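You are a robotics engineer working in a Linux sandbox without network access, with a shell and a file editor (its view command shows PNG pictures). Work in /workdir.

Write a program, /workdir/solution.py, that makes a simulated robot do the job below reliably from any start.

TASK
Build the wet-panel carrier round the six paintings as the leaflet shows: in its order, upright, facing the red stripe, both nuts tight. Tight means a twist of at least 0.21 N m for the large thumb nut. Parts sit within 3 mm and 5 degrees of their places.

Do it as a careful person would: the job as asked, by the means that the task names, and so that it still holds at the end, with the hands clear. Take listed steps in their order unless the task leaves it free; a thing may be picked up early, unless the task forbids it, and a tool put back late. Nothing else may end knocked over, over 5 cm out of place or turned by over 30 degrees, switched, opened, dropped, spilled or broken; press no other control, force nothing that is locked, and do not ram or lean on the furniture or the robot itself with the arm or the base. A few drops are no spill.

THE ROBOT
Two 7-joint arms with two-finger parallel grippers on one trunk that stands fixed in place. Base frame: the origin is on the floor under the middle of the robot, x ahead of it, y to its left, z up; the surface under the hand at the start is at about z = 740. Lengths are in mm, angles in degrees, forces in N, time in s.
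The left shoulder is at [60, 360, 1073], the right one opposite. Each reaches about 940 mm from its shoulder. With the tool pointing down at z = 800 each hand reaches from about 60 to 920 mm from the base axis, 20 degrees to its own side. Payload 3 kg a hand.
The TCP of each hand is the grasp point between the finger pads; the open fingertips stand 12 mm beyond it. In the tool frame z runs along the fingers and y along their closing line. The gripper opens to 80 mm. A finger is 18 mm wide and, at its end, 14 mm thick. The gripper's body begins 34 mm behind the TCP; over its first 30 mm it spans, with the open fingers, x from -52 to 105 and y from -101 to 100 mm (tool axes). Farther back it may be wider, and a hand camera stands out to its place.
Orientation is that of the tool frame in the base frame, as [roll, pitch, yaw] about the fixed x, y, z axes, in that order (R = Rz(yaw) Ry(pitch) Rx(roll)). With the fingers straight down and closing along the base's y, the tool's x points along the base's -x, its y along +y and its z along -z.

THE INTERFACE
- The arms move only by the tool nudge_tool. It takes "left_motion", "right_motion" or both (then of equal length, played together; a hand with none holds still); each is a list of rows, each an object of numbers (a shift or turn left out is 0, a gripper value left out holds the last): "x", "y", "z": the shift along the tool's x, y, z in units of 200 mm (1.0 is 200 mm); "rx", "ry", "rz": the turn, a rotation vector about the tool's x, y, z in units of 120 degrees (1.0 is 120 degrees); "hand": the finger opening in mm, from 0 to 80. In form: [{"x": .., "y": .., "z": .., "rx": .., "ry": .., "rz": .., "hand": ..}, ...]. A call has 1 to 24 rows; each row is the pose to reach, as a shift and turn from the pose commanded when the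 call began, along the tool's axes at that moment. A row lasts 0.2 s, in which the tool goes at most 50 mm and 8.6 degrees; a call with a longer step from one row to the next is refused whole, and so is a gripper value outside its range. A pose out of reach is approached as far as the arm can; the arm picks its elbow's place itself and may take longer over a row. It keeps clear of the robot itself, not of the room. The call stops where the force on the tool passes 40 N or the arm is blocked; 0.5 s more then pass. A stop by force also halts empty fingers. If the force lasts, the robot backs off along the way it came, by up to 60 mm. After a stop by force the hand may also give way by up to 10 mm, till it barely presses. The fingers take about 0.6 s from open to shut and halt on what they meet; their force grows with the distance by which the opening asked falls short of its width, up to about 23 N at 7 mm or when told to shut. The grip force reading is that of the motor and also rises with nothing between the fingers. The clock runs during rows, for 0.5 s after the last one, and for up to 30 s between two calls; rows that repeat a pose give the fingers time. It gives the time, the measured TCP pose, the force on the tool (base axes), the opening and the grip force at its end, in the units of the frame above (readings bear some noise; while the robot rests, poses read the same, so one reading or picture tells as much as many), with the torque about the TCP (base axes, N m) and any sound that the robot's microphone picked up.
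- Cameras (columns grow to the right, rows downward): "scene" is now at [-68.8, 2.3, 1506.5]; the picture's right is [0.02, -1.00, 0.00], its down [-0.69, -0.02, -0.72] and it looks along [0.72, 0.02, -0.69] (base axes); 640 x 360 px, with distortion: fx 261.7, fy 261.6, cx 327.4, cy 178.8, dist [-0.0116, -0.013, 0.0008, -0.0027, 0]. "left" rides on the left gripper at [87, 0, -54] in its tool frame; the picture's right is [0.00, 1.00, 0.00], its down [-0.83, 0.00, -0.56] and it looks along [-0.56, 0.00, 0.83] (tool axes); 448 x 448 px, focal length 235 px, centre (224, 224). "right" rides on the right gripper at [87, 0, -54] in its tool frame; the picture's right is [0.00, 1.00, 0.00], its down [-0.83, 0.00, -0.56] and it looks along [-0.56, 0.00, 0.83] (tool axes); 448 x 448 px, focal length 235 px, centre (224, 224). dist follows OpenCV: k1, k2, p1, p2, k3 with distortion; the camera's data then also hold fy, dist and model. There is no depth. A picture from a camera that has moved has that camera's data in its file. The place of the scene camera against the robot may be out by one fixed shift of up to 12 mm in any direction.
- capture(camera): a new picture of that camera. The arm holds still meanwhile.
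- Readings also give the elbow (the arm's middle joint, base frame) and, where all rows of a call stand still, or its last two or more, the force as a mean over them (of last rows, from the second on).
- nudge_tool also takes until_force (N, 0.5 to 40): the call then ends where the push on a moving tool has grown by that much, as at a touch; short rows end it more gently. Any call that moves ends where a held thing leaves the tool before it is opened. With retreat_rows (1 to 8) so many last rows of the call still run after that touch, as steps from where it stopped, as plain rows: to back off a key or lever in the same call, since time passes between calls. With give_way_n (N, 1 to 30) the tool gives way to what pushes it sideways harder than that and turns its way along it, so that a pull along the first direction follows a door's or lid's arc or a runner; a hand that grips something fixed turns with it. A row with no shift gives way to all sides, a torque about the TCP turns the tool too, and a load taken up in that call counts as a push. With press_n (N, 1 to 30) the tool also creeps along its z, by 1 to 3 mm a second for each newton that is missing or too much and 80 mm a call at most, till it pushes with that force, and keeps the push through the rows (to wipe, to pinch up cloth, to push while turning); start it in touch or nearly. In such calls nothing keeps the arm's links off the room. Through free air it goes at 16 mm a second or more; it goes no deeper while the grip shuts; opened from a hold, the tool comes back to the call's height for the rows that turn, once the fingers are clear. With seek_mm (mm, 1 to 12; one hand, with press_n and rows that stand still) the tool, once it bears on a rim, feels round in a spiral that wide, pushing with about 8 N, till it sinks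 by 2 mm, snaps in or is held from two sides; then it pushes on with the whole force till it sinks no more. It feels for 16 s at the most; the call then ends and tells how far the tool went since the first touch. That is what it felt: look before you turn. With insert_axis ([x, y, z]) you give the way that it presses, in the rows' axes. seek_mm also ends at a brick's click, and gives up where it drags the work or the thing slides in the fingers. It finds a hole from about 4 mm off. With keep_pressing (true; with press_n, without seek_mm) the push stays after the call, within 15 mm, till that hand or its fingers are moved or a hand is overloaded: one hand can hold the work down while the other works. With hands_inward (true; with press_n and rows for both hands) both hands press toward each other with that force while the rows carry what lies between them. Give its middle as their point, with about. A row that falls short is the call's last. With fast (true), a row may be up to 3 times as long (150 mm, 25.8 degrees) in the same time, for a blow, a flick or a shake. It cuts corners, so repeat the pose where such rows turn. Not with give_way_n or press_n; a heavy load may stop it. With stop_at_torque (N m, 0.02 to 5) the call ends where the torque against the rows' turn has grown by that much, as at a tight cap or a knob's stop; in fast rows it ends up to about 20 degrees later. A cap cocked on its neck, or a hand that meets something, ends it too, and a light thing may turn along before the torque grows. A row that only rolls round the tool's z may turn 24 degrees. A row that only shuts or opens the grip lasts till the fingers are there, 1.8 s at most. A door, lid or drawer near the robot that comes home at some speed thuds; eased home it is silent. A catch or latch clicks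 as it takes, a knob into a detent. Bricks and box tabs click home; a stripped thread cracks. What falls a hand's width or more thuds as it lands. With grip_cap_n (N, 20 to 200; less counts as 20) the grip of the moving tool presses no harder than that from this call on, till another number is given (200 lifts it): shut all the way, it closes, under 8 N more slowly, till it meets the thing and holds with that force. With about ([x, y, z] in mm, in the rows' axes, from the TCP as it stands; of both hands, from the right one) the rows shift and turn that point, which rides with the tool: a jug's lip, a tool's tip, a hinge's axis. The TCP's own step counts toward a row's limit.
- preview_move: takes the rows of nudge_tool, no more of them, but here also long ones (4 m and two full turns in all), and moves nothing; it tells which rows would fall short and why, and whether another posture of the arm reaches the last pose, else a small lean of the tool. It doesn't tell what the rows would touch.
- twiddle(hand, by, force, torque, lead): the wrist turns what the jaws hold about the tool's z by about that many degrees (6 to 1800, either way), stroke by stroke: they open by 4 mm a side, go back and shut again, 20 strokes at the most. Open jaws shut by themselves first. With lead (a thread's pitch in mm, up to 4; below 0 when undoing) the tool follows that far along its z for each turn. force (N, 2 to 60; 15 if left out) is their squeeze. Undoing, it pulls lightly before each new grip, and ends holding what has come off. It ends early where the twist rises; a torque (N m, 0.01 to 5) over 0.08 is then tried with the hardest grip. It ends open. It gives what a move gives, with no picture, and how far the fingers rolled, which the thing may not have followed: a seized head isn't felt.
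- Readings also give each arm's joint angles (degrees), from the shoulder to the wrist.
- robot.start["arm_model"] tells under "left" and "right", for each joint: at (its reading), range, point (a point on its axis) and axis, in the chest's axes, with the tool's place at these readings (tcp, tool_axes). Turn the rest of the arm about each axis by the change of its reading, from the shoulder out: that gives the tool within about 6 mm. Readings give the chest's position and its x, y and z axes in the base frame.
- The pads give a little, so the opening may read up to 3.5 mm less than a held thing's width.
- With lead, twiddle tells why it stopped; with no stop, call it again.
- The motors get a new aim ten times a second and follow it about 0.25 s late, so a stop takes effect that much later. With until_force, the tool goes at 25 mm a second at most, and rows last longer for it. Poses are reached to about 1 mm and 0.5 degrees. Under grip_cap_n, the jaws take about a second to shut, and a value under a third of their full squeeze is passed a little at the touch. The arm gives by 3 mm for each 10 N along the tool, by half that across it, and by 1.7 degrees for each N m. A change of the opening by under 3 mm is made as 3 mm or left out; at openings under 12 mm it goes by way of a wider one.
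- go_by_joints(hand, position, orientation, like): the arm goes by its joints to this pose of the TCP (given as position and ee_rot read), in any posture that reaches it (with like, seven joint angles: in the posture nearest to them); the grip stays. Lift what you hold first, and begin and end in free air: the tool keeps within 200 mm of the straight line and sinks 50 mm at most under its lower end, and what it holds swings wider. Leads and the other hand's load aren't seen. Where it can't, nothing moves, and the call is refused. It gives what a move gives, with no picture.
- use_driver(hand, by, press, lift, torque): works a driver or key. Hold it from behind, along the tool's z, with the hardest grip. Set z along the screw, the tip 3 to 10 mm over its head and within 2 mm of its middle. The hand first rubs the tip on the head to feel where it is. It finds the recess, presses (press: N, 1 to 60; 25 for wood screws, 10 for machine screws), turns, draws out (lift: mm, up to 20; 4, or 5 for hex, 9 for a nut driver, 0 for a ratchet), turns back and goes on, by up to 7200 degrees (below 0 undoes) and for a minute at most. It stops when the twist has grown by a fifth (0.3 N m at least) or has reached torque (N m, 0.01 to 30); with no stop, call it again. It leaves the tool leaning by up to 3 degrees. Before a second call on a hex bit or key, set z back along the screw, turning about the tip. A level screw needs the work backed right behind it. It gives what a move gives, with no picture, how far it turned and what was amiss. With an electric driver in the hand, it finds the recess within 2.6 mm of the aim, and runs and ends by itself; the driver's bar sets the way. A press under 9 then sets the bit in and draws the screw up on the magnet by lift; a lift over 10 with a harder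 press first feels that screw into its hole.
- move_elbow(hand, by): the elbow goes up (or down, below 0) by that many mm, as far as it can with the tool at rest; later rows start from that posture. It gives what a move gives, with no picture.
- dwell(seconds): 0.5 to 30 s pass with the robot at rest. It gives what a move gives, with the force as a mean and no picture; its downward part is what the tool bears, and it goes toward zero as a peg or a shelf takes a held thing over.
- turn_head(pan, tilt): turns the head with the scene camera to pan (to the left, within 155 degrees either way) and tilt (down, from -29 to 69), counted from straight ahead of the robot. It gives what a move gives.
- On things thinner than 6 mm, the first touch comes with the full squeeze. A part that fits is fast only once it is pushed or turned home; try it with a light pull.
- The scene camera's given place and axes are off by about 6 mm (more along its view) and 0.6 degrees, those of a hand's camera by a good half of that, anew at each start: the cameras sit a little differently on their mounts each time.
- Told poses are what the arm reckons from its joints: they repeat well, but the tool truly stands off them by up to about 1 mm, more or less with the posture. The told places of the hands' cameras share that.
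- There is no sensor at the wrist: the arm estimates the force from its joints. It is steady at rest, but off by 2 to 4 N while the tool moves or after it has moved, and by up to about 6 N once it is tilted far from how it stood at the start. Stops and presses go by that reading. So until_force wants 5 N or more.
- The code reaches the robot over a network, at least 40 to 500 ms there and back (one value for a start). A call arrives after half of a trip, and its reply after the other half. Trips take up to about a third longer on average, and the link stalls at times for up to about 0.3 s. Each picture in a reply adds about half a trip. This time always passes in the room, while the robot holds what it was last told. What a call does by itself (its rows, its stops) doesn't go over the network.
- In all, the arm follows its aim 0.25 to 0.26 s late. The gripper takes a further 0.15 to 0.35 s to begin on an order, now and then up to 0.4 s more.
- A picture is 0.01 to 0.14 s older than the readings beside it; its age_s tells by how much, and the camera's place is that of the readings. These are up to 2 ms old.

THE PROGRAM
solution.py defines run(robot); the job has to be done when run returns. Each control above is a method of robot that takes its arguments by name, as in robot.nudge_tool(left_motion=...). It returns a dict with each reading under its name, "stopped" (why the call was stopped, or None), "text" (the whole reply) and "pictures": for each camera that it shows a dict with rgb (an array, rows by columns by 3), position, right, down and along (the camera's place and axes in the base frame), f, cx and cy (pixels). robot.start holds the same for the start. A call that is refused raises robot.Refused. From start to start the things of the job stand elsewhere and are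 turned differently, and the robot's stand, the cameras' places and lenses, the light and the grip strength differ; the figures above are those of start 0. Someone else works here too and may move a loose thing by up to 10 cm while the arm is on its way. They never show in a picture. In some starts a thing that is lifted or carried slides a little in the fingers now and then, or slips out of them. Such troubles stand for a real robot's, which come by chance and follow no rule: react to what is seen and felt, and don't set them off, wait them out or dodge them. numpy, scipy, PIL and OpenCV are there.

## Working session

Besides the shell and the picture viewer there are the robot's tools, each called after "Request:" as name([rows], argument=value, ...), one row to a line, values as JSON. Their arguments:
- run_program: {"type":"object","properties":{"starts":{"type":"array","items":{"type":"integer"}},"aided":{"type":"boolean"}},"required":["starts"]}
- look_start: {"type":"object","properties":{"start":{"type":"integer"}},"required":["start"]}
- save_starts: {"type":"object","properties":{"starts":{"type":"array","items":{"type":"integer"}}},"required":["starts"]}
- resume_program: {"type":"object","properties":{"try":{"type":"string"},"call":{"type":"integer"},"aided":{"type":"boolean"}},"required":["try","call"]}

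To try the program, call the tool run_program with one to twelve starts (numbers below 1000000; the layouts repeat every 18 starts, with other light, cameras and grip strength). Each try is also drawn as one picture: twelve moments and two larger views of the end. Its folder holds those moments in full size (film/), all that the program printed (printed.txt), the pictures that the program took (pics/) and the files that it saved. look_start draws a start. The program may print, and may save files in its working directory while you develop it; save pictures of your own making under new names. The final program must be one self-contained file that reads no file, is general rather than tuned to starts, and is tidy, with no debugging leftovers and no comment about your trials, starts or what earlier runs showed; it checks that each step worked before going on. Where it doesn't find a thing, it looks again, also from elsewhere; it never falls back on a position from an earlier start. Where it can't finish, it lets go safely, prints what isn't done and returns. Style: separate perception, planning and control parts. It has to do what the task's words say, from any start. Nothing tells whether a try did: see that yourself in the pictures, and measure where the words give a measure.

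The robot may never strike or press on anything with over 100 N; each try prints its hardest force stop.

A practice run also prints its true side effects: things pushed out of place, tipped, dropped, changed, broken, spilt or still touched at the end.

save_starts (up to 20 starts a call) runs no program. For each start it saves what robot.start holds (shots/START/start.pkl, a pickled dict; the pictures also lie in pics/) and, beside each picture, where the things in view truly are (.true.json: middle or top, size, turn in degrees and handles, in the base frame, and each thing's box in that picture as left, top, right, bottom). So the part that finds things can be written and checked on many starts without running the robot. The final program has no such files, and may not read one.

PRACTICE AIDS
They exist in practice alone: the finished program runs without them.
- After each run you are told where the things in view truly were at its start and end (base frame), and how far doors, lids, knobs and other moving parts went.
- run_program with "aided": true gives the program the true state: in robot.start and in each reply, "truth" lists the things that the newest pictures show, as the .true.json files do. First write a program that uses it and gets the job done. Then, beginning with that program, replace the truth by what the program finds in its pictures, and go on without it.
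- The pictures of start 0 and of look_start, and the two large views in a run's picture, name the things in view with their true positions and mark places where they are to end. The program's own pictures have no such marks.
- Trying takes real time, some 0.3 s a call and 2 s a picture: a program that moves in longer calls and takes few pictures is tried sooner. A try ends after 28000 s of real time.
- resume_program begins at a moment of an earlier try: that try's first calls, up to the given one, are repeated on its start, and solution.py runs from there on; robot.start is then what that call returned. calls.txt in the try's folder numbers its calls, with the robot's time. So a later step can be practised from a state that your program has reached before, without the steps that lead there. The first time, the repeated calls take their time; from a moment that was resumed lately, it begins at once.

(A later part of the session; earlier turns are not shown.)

```bash
cd /workdir; cat src/e_planning.py
```

```text
# =====================================================================================
# Planning: grips, places and the site to build on
# =====================================================================================

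Grip = namedtuple("Grip", "cost end pose")
Choice = namedtuple("Choice", "cost hand part grip seat")
Chore = namedtuple("Chore", "part goal")
Stroke = namedtuple("Stroke", "hand grip side shift poses")

# For each kind: the opening to come with, the width between the pads, the opening to let go with, the
# lift that frees it, and the heights above its seat at which it goes in and at which it may be let go.
Handling = namedtuple("Handling", "opening width release lift entry drop")
HANDLING = {
    "wall": Handling(44, 16, 30, 18, 14, 0),
    "guard": Handling(16, 4, 12, 22, 120, 35),
    "painting": Handling(24, 4, 12, 22, 120, 35),
    "bar": Handling(70, 48, 62, 12, 54, 0),
    "handle": Handling(34, 12.4, 26, 12, 42, 0),
    "nut": Handling(44, 27, 38, 12, 25, 7),
    "floor": Handling(36, 6, 30, 0, 0, 0),
}

# The leaflet's steps: the name of the part, and its places on the floor, each with the poses that fill it.
LEAFLET = [("wall", [[frame(side * WALL_X, 0, FLOOR_TOP, 90 + 90 * side)] for side in (-1, 1)]),
           ("guard", [[frame(0, y, FLOOR_TOP, turn) for turn in (0, 180)] for y in GROOVE_Y[[0, -1]]])]
LEAFLET += [(colour + " painting", [[frame(0, y, FLOOR_TOP)]])
            for colour, y in zip(("purple", "blue", "green", "yellow", "orange", "red"), GROOVE_Y[1:])]
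LEAFLET += [("bar", [[frame(0, 0, BAR_SEAT, turn) for turn in (0, 180)]]),
            ("handle", [[frame(0, 0, HANDLE_SEAT, turn) for turn in (0, 180)]]),
            ("nut", [[frame(side * ROD_X, 0, NUT_SEAT, turn) for turn in range(0, 360, 45)] for side in (-1, 1)])]


def grip_list(ends, *ways):
    """Grips from each end of a part. A way is a cost, a shift along the part, a height and a lean."""
    return sorted((Grip(cost, end, frame(yaw=end) @ tool_pose(shift, 0, height, 0, lean))
                   for end in ends for cost, shift, height, lean in ways), key=lambda grip: grip.cost)


GRIPS = {
    "wall": grip_list((90, -90), (0, -36, 88, 0), (1, -50, 88, 0), (2, 36, 88, 0), (3, -27, 107, 0), (4, -45, 100, 15)),
    "guard": grip_list((0, 180), (0, 0, 22, -20), (1.5, 76, 33, -55), (2, 78, 35, -48), (3, 79, 38, -38)),
    "painting": grip_list((0, 180), (0, 0, 80, 0), (1, -20, 80, 0)),
    "bar": grip_list((0, 180), (0, -30, 13.5, 0), (0.5, -52, 13.5, 0), (0.5, -5, 13.5, 0), (1.5, 25, 13.5, 0),
                     (2, 52, 13.5, 0), (2, -48, 15.5, 15), (3, 45, 16.5, -30)),
    "handle": grip_list((0, 180), (0, -15, 46, 0), (0.5, 0, 46, 0), (1, -22, 46, 0), (1.5, 22, 46, 0), (2, -22, 46, 15)),
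    "nut": grip_list(range(0, 360, 15), (0, 0, 14, 0), (2, -1, 16, 14), (2, 1, 16, -14), (4, 2, 17, -28), (5, 0, 17.5, 0)),
    "floor": grip_list(range(0, 360, 30), (0, 0, 143, 0), (1, 0, 143, -18), (2, 0, 143, -35), (2, 0, 150, 0)),
}
# Half the angle of one turn of a nut, and how far behind a drawn rod the floor's point of turning lies.
SWING = 44.0
TRAIL = 245.0


def middle_grip(grip):
    """The grip on a guard's middle that faces the same way as another grip."""
    return next(middle for middle in GRIPS["guard"] if middle.end == grip.end)


def empty_room(hand, parts, front=None):
    return Room(hand, parts, PARK, {name: 80.0 for name in HANDS}, front)


def strain(room, poses, opening, enough=12.0):
    """The cost of coming near the limits of reach and room at these poses; infinite beyond them."""
    reach = min(reach_left(room.hand, pose) for pose in poses)
    if reach < 4:
        return np.inf
    spare = min(room.spare(pose, opening, loaded=False) for pose in poses)
    return np.inf if spare < 2 else (max(24 - reach, 0) / 10) ** 2 + (max(enough - spare, 0) / 5) ** 2


def backed(tool):
    """The pose from which a hand looks before it takes a thing, and to which it draws back afterwards."""
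    return raised(tool @ frame(z=-25), 35)


def taking_poses(pose, grip, kind):
    tool = pose @ grip.pose
    return [tool, tool @ frame(z=-25), raised(tool @ frame(z=-25), 17), raised(tool, HANDLING[kind].lift + 15)]


def seating_strain(room, kind, grip, floor, seat):
    """The cost of bringing a part to its seat with a grip. A nut's rod shows poorly from over the handle."""
    handling = HANDLING[kind]
    if floor is None:
        return strain(room, taking_poses(seat, grip, kind), handling.release)
    tool = floor @ seat @ (middle_grip(grip) if kind == "guard" else grip).pose
    blind = max(120 - np.linalg.norm(apply(inverse(floor) @ tool, CAMERA_MOUNT[:3, 3])[:2]), 0) / 55 * (kind == "nut")
    return blind + strain(room, [raised(tool, height) for height in (handling.drop, handling.entry)], handling.release, 4.0)


def choose(parts, part, seats, floor=None, moved=None):
    """The best hand, grip and seat for a part. The seats count from the floor's pose, or else lie on the table.

    moved is a holder that goes along with the part.
    """
    best = Choice(np.inf, None, part, None, None)
    for hand in HANDS:
        room = empty_room(hand, [thing for thing in parts if not thing.rides_on(moved or part)])
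        bias = np.linalg.norm(part.world()[:3, 3] - shoulder(hand)) / 2000
        for grip in GRIPS[part.kind]:
            if grip.cost + bias >= best.cost:
                break
            cost = grip.cost + bias + strain(room, taking_poses(part.world(), grip, part.kind), HANDLING[part.kind].opening)
            for seat in seats:
                total = cost + seating_strain(room, part.kind, grip, floor, seat) if cost < best.cost else np.inf
                if total < best.cost:
                    best = Choice(total, hand, part, grip, seat)
    return best


def of_kind(parts, *kinds):
    return [part for part in parts if part.kind in kinds]


def floor_of(parts):
    return of_kind(parts, "floor")[0]


def open_steps(parts):
    """The leaflet's steps that are still to do: the parts that are left for each, and its empty places."""
    floor = floor_of(parts)
    for name, places in LEAFLET:
        named = [part for part in parts if part.name == name]
        empty = [seats for seats in places
                 if not any(part.parent is floor and np.linalg.norm((part.pose - seats[0])[:2, 3]) < 8 for part in named)]
        if empty:
            yield [part for part in named if part.parent is not floor], empty


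def pairing(parts, left, places):
    """The cheapest way to share out the places of a step among the parts that are left for it."""
    floor = floor_of(parts).pose
    ways = [[choose(parts, part, seats, floor) for part, seats in zip(order, places)] for order in itertools.permutations(left)]
    return min(ways, key=lambda choices: sum(min(choice.cost, 1000) for choice in choices))


def next_choice(parts, left, places):
    return min(pairing(parts, left, places), key=lambda choice: choice.cost)


def turning_choice(parts, side):
    """The cost, the hand and the yaw on the floor about which it can turn a nut to and fro."""
    floor, answers = floor_of(parts).pose, []
    for hand, yaw in itertools.product(HANDS, (0, 180)):
        poses = [floor @ tool_pose(side * ROD_X, 0, NUT_SEAT + 20, yaw + turn) for turn in (-SWING, 0, SWING)]
        answers.append((strain(empty_room(hand, of_kind(parts, "leaflet")), poses, 38)
                        - min(reach_left(hand, pose) for pose in poses) / 2000, hand, yaw))
    return min(answers)


def rehearse(parts):
    """Puts the walls and panels among these parts in their places. Returns the cost, and the hand's boxes at the grips."""
    total, boxes = sum(turning_choice(parts, side)[0] for side in (-1, 1)), []
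    while total < np.inf:
        left, places = next(open_steps(parts), ([], []))
        if not left or left[0].kind in SMALL:
            break
        choice = next_choice(parts, left, places)
        total += choice.cost
        if choice.hand:
            taking = choice.part.world() @ choice.grip.pose
            boxes += [(taking, PALM_BOXES), (taking, finger_boxes(HANDLING[choice.part.kind].opening))]
            choice.part.parent, choice.part.pose = floor_of(parts), choice.seat
    return total, boxes


def loose(parts):
    """The small parts that lie on the table."""
    return [part for part in of_kind(parts, *SMALL) if part.parent is None]


def footprints(parts, base, poses):
    """The boxes of a thing on the table and of all that it bears, at each of the poses."""
    return [(pose @ inverse(base.pose) @ part.world(), part.shape.hull) for pose in poses for part in parts if part.rides_on(base)]


def lies_in(area, part, pose):
    """Whether a part keeps to the area, save for a rim so narrow that it would stand firm at a table's edge."""
    corners = apply(pose, box_corners(np.array(part.shape.bounds)) * 0.8)[:, :2]
    return bool((corners >= area[0]).all() and (corners <= area[1]).all())


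def perch(parts, area, choice):
    """A free place, away from the table's edge, to stand a guard while the fingers go from its corner to its middle; or None."""
    guard, room = choice.part, empty_room(choice.hand, [part for part in parts if part is not choice.part])
    start, corner, middle = guard.world(), choice.grip.pose, middle_grip(choice.grip).pose
    grid = itertools.product(np.arange(area[0][0], area[1][0], 15), np.arange(area[0][1], area[1][1], 30), range(-90, 91, 15))
    spots = sorted((np.hypot(x - start[0, 3], y - start[1, 3]) / 200 + abs(turn) / 60, x, y, turn) for x, y, turn in grid)
    best = (np.inf, None)
    for cost, x, y, turn in spots:
        spot = frame(x, y, TABLE, yaw_of(start) + turn)
        if cost > best[0]:
            break
        if lies_in(area, guard, spot) and Solids([(spot, guard.shape.hull)]).gap_to(room.things) > 20:
            poses = [spot @ corner, blend(choice.hand, spot @ corner, spot @ middle, 0.5), spot @ middle]
            cost += strain(room, poses + [raised(pose, 40) for pose in poses[::2]], HANDLING["guard"].opening, 20.0)
            cost += max(90 - min(x - area[0][0], y - area[0][1], area[1][1] - y), 0) / 40
            best = min(best, (cost, spot), key=lambda answer: answer[0])
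    return best[1]


def rack_goal(parts, rack):
    """Where a rack has to be drawn to, across its paintings' faces, for all of them to be in reach; None if they are."""
    def reach(pose):
        return min((max(min(reach_left(hand, tool) for tool in taking_poses(pose @ part.pose, grip, "painting"))
                        for hand in HANDS for grip in GRIPS["painting"])
                    for part in of_kind(parts, "painting") if part.parent is rack), default=np.inf)

    poses = [rack.pose @ frame(y=shift) for shift in sorted(range(-150, 151, 5), key=abs)]
    return None if reach(rack.pose) > 8 else next((pose for pose in poses if reach(pose) > 24), None)


def rods_of(floor):
    return apply(floor, [(-ROD_X, 0, 0), (ROD_X, 0, 0)])


def site_miss(floor, site):
    return np.linalg.norm(rods_of(floor) - rods_of(site), axis=1)


def drawn(floor, side, shift):
    """The floor's poses while one of its rods is drawn by a shift; it follows like a trailer."""
    rod, tail = apply(floor, [(side * ROD_X, 0, 0), (side * (ROD_X - TRAIL), 0, 0)])
    count, poses = int(np.linalg.norm(shift) / 12) + 1, []
    for _ in range(count):
        rod = rod + shift / count
        ahead = unit(rod - tail)
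        tail = rod - TRAIL * ahead
        poses.append(frame(*(rod - ROD_X * ahead), np.degrees(np.arctan2(side * ahead[1], side * ahead[0]))))
    return poses


def next_stroke(parts, floor, site):
    """The pull at a rod that takes the floor from this pose nearest to its site; None if no rod can be held."""
    options = []
    for side, miss in zip((-1, 1), rods_of(site) - rods_of(floor)):
        shift = miss * min(1, 55 / max(abs(miss @ floor[:3, 1]), 1), 130 / max(np.linalg.norm(miss), 1))
        poses = drawn(floor, side, shift)
        options.append((np.linalg.norm(site_miss(poses[-1], site)), side, shift, poses))
    others = [part for part in parts if not part.rides_on(floor_of(parts))]
    for left, side, shift, poses in sorted(options, key=lambda option: option[0]):
        if left > np.linalg.norm(site_miss(floor, site)) - 3:
            break
        best = (np.inf, None, None)
        for hand in HANDS:
            room = empty_room(hand, others)
            for grip in GRIPS["floor"]:
                tool = floor @ frame(side * ROD_X) @ grip.pose
                cost = grip.cost + np.linalg.norm(tool[:3, 3] - shoulder(hand)) / 2000 + abs(wrap(grip.end - 90 - 90 * side)) / 400
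                if cost < best[0]:
                    cost += strain(room, [tool, backed(tool), frame(*shift) @ tool], HANDLING["floor"].opening)
                    best = min(best, (cost, hand, frame(side * ROD_X) @ grip.pose), key=lambda answer: answer[0])
        if best[1]:
            return Stroke(best[1], best[2], side, shift, poses)
    return None


def floor_way(parts, site, fixed):
    """The number of strokes and the floor's poses on its way to a site, clear of the fixed solids; None if there is none."""
    floor = floor_of(parts)
    poses, wanted = [floor.pose], min(Solids(footprints(parts, floor, [floor.pose])).gap_to(fixed) - 2, 12)
    for count in range(9):
        if site_miss(poses[-1], site).max() < 7:
            return count, poses[1:] + [site] * (count > 0)
        stroke = next_stroke(parts, poses[-1], site)
        if stroke is None or Solids(footprints(parts, floor, stroke.poses)).gap_to(fixed) < wanted:
            break
        poses += stroke.poses
    return None


def likely_sites(parts, area, fixed):
    """Poses of the floor at which both hands reach all over it, with a rough cost; the cheapest first."""
    floor, small = floor_of(parts), [Solids.of_parts([part]) for part in loose(parts)]
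    sites = [(0.0, floor.pose)]
    for dx, dy, turn in itertools.product(range(-220, 101, 20), range(-200, 201, 25), (0, -12, 12, -25, 25, -40, 40)):
        site = frame(dx, dy) @ floor.pose @ frame(yaw=turn)
        reach = min(max(reach_left(hand, site @ tool_pose(0, y, 230, yaw)) for yaw in (0, 180)) for hand in HANDS for y in (-45, 45))
        if reach > 4 and lies_in(area, floor, site) and site_miss(floor.pose, site).max() > 15:
            solids = Solids(footprints(parts, floor, [site]))
            if solids.gap_to(fixed) > 14:
                sites.append((2 + site_miss(floor.pose, site).sum() / 80 + 3 * (max(24 - reach, 0) / 10) ** 2
                              + sum(3 * (solids.gap_to(part) < 12) for part in small), site))
    return sorted(sites, key=lambda entry: entry[0])


def later_cost(built, part):
    """The cost of taking a small part to the place that falls to it, once the parts that come before it are in theirs."""
    there = list(built)
    for left, places in open_steps(built):
        if part in left:
            return next(choice.cost for choice in pairing(there, left, places) if choice.part is part)
< truncated lines 296-313 >
...in) + max(30 - gap, 0) / 10
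        if cost < best[0]:
            cost += choose(now, part, [spot, spot @ frame(yaw=180)]).cost - first_cost(now, part)
        best = min(best, (cost, spot), key=lambda answer: answer[0])
        tried.append(cost)
        if best[0] < 1.2 + len(tried) / 25:
            break
    twin.pose = part.pose
    return best[1]


def first_cost(parts, part):
    """The cost of taking a part from where it is."""
    return choose(parts, part, [part.world()]).cost


def clearing(parts, area, goals, sweep):
    """What it costs to build with the floor and the racks at their goals, and the small parts to put aside first."""
    now, swept = copy.deepcopy(parts), Solids(sweep)
    in_way = [part for part in loose(now) if Solids.of_parts([part]).gap_to(swept) < 10]
    for absent in (in_way, loose(now)):
        built = copy.deepcopy(now)
        for part, goal in goals:
            built[parts.index(part)].pose = goal
        cost, boxes = rehearse([twin for part, twin in zip(now, built) if part not in absent])
        if cost < np.inf:
            break
    else:
        return np.inf, []
    hands, chores = Solids(boxes), []
    keep_out = Solids(sweep + boxes + footprints(built, floor_of(built), [floor_of(built).pose]))
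    for _ in range(6):
        costs = {index: later_cost(built, built[index]) for index, part in enumerate(now) if part in loose(now)}
        troubled = [index for index in costs if costs[index] > 6 or now[index] in in_way
                    or Solids.of_parts([now[index]]).gap_to(hands) < 2]
        if not troubled:
            return cost + sum(costs.values()) + 3 * len(chores), chores
        movable = (index for index in troubled if first_cost(now, now[index]) < np.inf)
        index, spot = next(((index, spot) for index in movable for spot in [free_spot(now, built, index, area, keep_out)]
                            if spot is not None), (None, None))
        if spot is None:
            break
        now[index].pose = built[index].pose = spot
        in_way = [part for part in in_way if part is not now[index]]
        chores.append(Chore(parts[index], spot))
    return np.inf, []


def feasible(parts):
    """Whether all the open steps can be done with things as they stand."""
    built = copy.deepcopy(parts)
    return rehearse(built)[0] < np.inf and all(later_cost(built, part) < np.inf for part in loose(built))


def preparation(parts, area):
    """The chores that bring everything within reach: small parts aside, the floor to its site, the racks nearer.

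    None if no way is found.
    """
    floor = floor_of(parts)
    pulls = [Chore(rack, goal) for rack in of_kind(parts, "rack") for goal in [rack_goal(parts, rack)] if goal is not None]
    rack_sweep = [box for rack, goal in pulls for box in footprints(parts, rack, [rack.pose, goal])]
    fixed = Solids(rack_sweep + [(part.world(), part.shape.hull) for part in parts
                                 if not part.rides_on(floor) and part.kind not in SMALL])
    best, rehearsed = (np.inf, None), 0
    for rough, site in likely_sites(parts, area, fixed):
        if rough > best[0] or rehearsed >= (8 if best[1] else 40):
            break
        found = floor_way(parts, site, fixed)
        if found is None:
            continue
        count, poses = found
        drags = [Chore(floor, site)] * (count > 0) + pulls
        cost, chores = clearing(parts, area, drags, rack_sweep + footprints(parts, floor, poses))
        DEBUG.append(("site", rough, site, count, cost, len(chores)))  #dbg
        best = min(best, (cost + 1.5 * count, chores + drags if cost < np.inf else None), key=lambda answer: answer[0])
        rehearsed += 1
    return best[1]


# =====================================================================================
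# Planning: setting up a slab that has fallen
# =====================================================================================

Pinch = namedtuple("Pinch", "cost upright stance pose")
Carry = namedtuple("Carry", "hand grip width spot")
Push = namedtuple("Push", "hand gap poses")
# A cost, how far from a slab's side and from its top the fingers take it, and their lean.
CORNER_WAYS = ((0, 14, 14, 45), (0.3, 14, 14, 30), (0.3, 14, 14, 60), (0.6, 15, 25, 72), (0.6, 30, 15, 10),
               (2, 1, 4, 50), (2, 0, 7, 66))
# How much wider than a slab the fingers come, and how far from the table's edge a slab's middle has to stay.
PINCH_PLAY, EDGE_MARGIN = 13.0, 22.0


def pinch_list(kind):
    """Grips on a slab's faces near a corner, each with the stance in which it lets the slab be stood: upright or on its side."""
    (middle, width, _, height), pinches = SLABS[kind], []
    for turn in {"guard": (0, 180), "painting": (0,), "wall": (0, 90, -90)}[kind]:
        stance, sideways = frame(pitch=turn) @ inverse(middle), turn % 180 > 0
        wide, high = (height, width) if sideways else (width, height)
        for end, camera, (cost, along, down, lean) in itertools.product((0, 180), (0, 180), CORNER_WAYS):
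            tool = frame(yaw=end) @ tool_pose(wide - along, 0, max(high - down, 0), 0, -lean) @ frame(yaw=camera)
            if Solids([(tool, PALM_BOXES)]).lowest() > 5 - high:
                pinches.append(Pinch(cost + 4 * sideways, not sideways, stance, inverse(stance) @ tool))
    return pinches


def empty_places(parts, part):
    return next(places for left, places in open_steps(parts) if part in left)


def step_cost(parts, part):
    """The cost of taking a part from where it is to one of the empty places of its step."""
    return min(choose(parts, part, seats, floor_of(parts).pose).cost for seats in empty_places(parts, part))


def astray(parts, part):
    """Whether a slab lies about, or stands where it can't be taken in the usual way."""
    return part.kind in SLABS and part.parent is None and (tilt_of(part.pose) > 3 or step_cost(parts, part) == np.inf)


class Rescue:
    """Plans the next move toward setting a slab upright.

    It is pinched by a corner and stood on the table. If no finger gets under it, it first has to overhang the
    table's edge: a guard is carried there by its edges, and the wider slabs are slid there.
    """

    def __init__(self, parts, part, area, front, linkages):
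        self.parts, self.part, self.area, self.front, self.linkages = parts, part, area, front, linkages
        self.rooms = [empty_room(hand, [thing for thing in parts if thing is not part], front) for hand in HANDS]
        self.pinches, self.width = pinch_list(part.kind), HANDLING[part.kind].width
        self.slab = part.pose @ SLABS[part.kind][0]
        self.footing = frame(*self.slab[:2, 3], TABLE, yaw_of(self.slab))
        self.flat = inverse(self.footing) @ on_table(part, levelled(part, SLABS[part.kind][0][:3, 1]))
        self.gap = 8.0 if part.kind == "guard" else 40.0

    def plan(self):
        """A carry, a push, or a chore that clears the way for one; None if nothing helps."""
        plan = self.standing()
        if plan is None and self.front and abs(self.slab[2, 1]) > 0.9:
            plan = self.carrying() or self.pushing() or self.chore()
        return plan

    def fitting(self, pose, wanted):
        """The pinches that fit the slab at a pose with the wanted room, each with its cost and the room of its hand."""
        for room, pinch in itertools.product(self.rooms, self.pinches):
            tools = [pose @ pinch.pose @ frame(z=-back) for back in (0, 25, 50)]
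            if all(room.spare(tool, self.width + PINCH_PLAY) > wanted for tool in tools):
                leeway = min(self.linkages[room.hand].leeway(room.hand, tool) for tool in tools[::2] + [raised(tools[0], 120)])
                if leeway > wanted:
                    spare = room.spare(tools[0], self.width + PINCH_PLAY)
                    yield pinch.cost + max(15 - leeway, 0) / 5 + max(12 - spare, 0) / 4, room, pinch

    def next_cost(self, pose):
        """The cost of going on from a pose of the slab."""
        if abs(pose[2, 2]) < 0.9:
            return 0.0 if any(pinch.upright for _, _, pinch in self.fitting(pose, 8.0)) else np.inf
        twin = Part(self.part.kind, on_table(self.part, upright(pose)), name=self.part.name)
        return step_cost([twin if part is self.part else part for part in self.parts], twin) / 2

    def carry(self, room, grip, width, stance, xs):
        """A carry with a grip to the best free place near by, in a stance and at one of the xs; None if there is none."""
        (low, high), best = self.area, (np.inf, None)
        grid = itertools.product(xs, np.arange(low[1] + 75, high[1] - 75, 30))
        for way_cost, x, y in sorted((np.hypot(x - self.slab[0, 3], y - self.slab[1, 3]) / 250, x, y) for x, y in grid):
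            for yaw in range(0, 360, 20) if way_cost < best[0] else ():
                pose = on_table(self.part, frame(x, y, 0, yaw) @ stance)
                gap, tool = Solids([(pose, self.part.shape.hull)]).gap_to(room.things), raised(pose @ grip, 3)
                cost = way_cost + max(50 - gap, 0) / 20 if gap > 15 else np.inf
                if cost < best[0]:
                    cost += strain(room, [tool, tool @ frame(z=-50), raised(tool, 80)], width + PINCH_PLAY, 15.0)
                if cost < best[0]:
                    best = min(best, (cost + self.next_cost(pose), Carry(room.hand, grip, width, pose)), key=lambda answer: answer[0])
        return best[1]

    def standing(self):
        xs = np.arange(self.area[0][0] + 60, self.area[1][0] - 60, 20)
        best = sorted(self.fitting(self.part.pose, 2.0), key=lambda answer: answer[0])[:4]
        return next(filter(None, (self.carry(room, pinch.pose, self.width, pinch.stance, xs) for _, room, pinch in best)), None)

    def edge_grips(self, pose):
        """The rooms and grips of the hands that can take a lying guard at a pose by its two long edges."""
        slab = pose @ SLABS["guard"][0]
        if self.part.kind == "guard" and abs(slab[2, 2]) < 0.12 and abs(slab[2, 0]) < 0.2:
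            for along, turn, room in itertools.product((0, 25, -25, 45, -45), (0, 180), self.rooms):
                tool = tool_pose(*apply(slab, (along, 0, 0)) + 10.3 * Z, yaw_of(slab) + turn)
                if strain(room, [raised(tool, 4), raised(tool, 50)], GUARD_HEIGHT + PINCH_PLAY) < 4:
                    yield room, inverse(pose) @ tool

    def carrying(self):
        xs, best = [self.front + EDGE_MARGIN], itertools.islice(self.edge_grips(self.part.pose), 4)
        return next(filter(None, (self.carry(room, grip, GUARD_HEIGHT, self.flat, xs) for room, grip in best)), None)

    def presses(self):
        """The hands' rooms, and tool poses over the slab's footing at which the fingertips press on it; the best first."""
        _, width, half, height = SLABS[self.part.kind]
        places = ((0, 0), (0.4, 0), (-0.4, 0), (0, 0.5), (0, -0.5), (0.7, 0), (-0.7, 0))
        points = apply(inverse(self.footing) @ self.slab, [(x * width, half * np.sign(self.slab[2, 1]), z * height) for x, z in places])
        return [(room, tool_pose(*point + (1 + abs(lean) / 6) * Z, turn, lean) @ frame(z=-12))
                for lean in (0, -20, 20) for point in points for turn in range(0, 360, 45) for room in self.rooms]

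    def can_press(self, room, tool):
        return tool[0, 3] > self.front + 10 and reach_left(room.hand, tool) > 8 and room.spare(tool, self.gap) > 4

    def swept(self, footing):
        """The box that has to be free for the slab to lie on a footing."""
        corners = apply(self.flat, box_corners(np.array(self.part.shape.bounds)))
        return footing, np.array([[corners.min(0), corners.max(0) + 30 * Z]])

    def way_out(self):
        """The footings over which the slab can be slid to where it can be taken, drawing away from what it lies on; or None."""
        presses, last_x = self.presses(), min(self.front + EDGE_MARGIN, self.footing[0, 3])
        heap, seen, order = [(0.0, 0, 0.0, [self.footing], -np.inf)], set(), itertools.count(1)
        while heap and len(seen) < 5000:
            _, _, cost, footings, before = heapq.heappop(heap)
            footing, (x, y) = footings[-1], footings[-1][:2, 3]
            cell = round(x / 12), round(y / 12), round(yaw_of(footing) / 12)
            if cell in seen or len(footings) > 1 and not (x < self.area[1][0] and self.area[0][1] < y < self.area[1][1]):
                continue
            gaps = Solids([self.swept(footing)]).gaps_to(self.rooms[0].things)
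            if (gaps < np.minimum(before - 0.3, 3)).any():
                continue
            seen.add(cell)
            index = next((index for index, (room, tool) in enumerate(presses) if self.can_press(room, footing @ tool)), None)
            if index is None:
                continue
            presses.insert(0, presses.pop(index))
            if len(footings) > 1 and (gaps.min() > 25 and any(self.edge_grips(footing @ self.flat))
                                      or x <= last_x and any(self.fitting(footing @ self.flat, 8.0))):
                return footings
            steps = [frame(x=15), frame(x=-15), frame(y=15), frame(y=-15), frame(yaw=12), frame(yaw=-12)]
            for price, after in zip((1, 1, 1, 1, 1.6, 1.6, 1), [footing @ step for step in steps] + [frame(x=-15) @ footing]):
                after[0, 3] = max(after[0, 3], last_x)
                total = cost + price * (1 + np.clip(25 - gaps.min(), 0, 25) / 40)
                heapq.heappush(heap, (total + (after[0, 3] - last_x) / 8, next(order), total, footings + [after], gaps))
        return None

    def pushing(self):
        """The first stretch of the way out, as far as one press takes the slab before it is looked at again."""
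        footings = itertools.takewhile(lambda footing: abs(wrap(yaw_of(footing) - yaw_of(self.footing))) < 50, self.way_out() or [])
        footings, answers = list(footings)[:14], [(-np.inf, None)]
        for index, (room, tool) in enumerate(self.presses()):
            poses = list(itertools.takewhile(lambda pose: self.can_press(room, pose), (footing @ tool for footing in footings)))
            if len(poses) > 1:
                answers.append((len(poses) - index / 40, Push(room.hand, self.gap, poses)))
        return max(answers, key=lambda answer: answer[0])[1]

    def chore(self):
        """A small part to put aside because it blocks the way out."""
        part, fixed = self.part, [thing for thing in self.parts if thing not in loose(self.parts)]
        footings = Rescue(fixed, part, self.area, self.front, self.linkages).way_out()
        if footings is None:
            return None
        seated = Part(part.kind, empty_places(self.parts, part)[0][0], floor_of(self.parts), part.name)
        parts = [thing for thing in self.parts if thing is not part] + [seated, Part(part.kind, part.pose, name="obstacle")]
        return next(iter(clearing(parts, self.area, [], [self.swept(footing) for footing in footings])[1]), None)
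```

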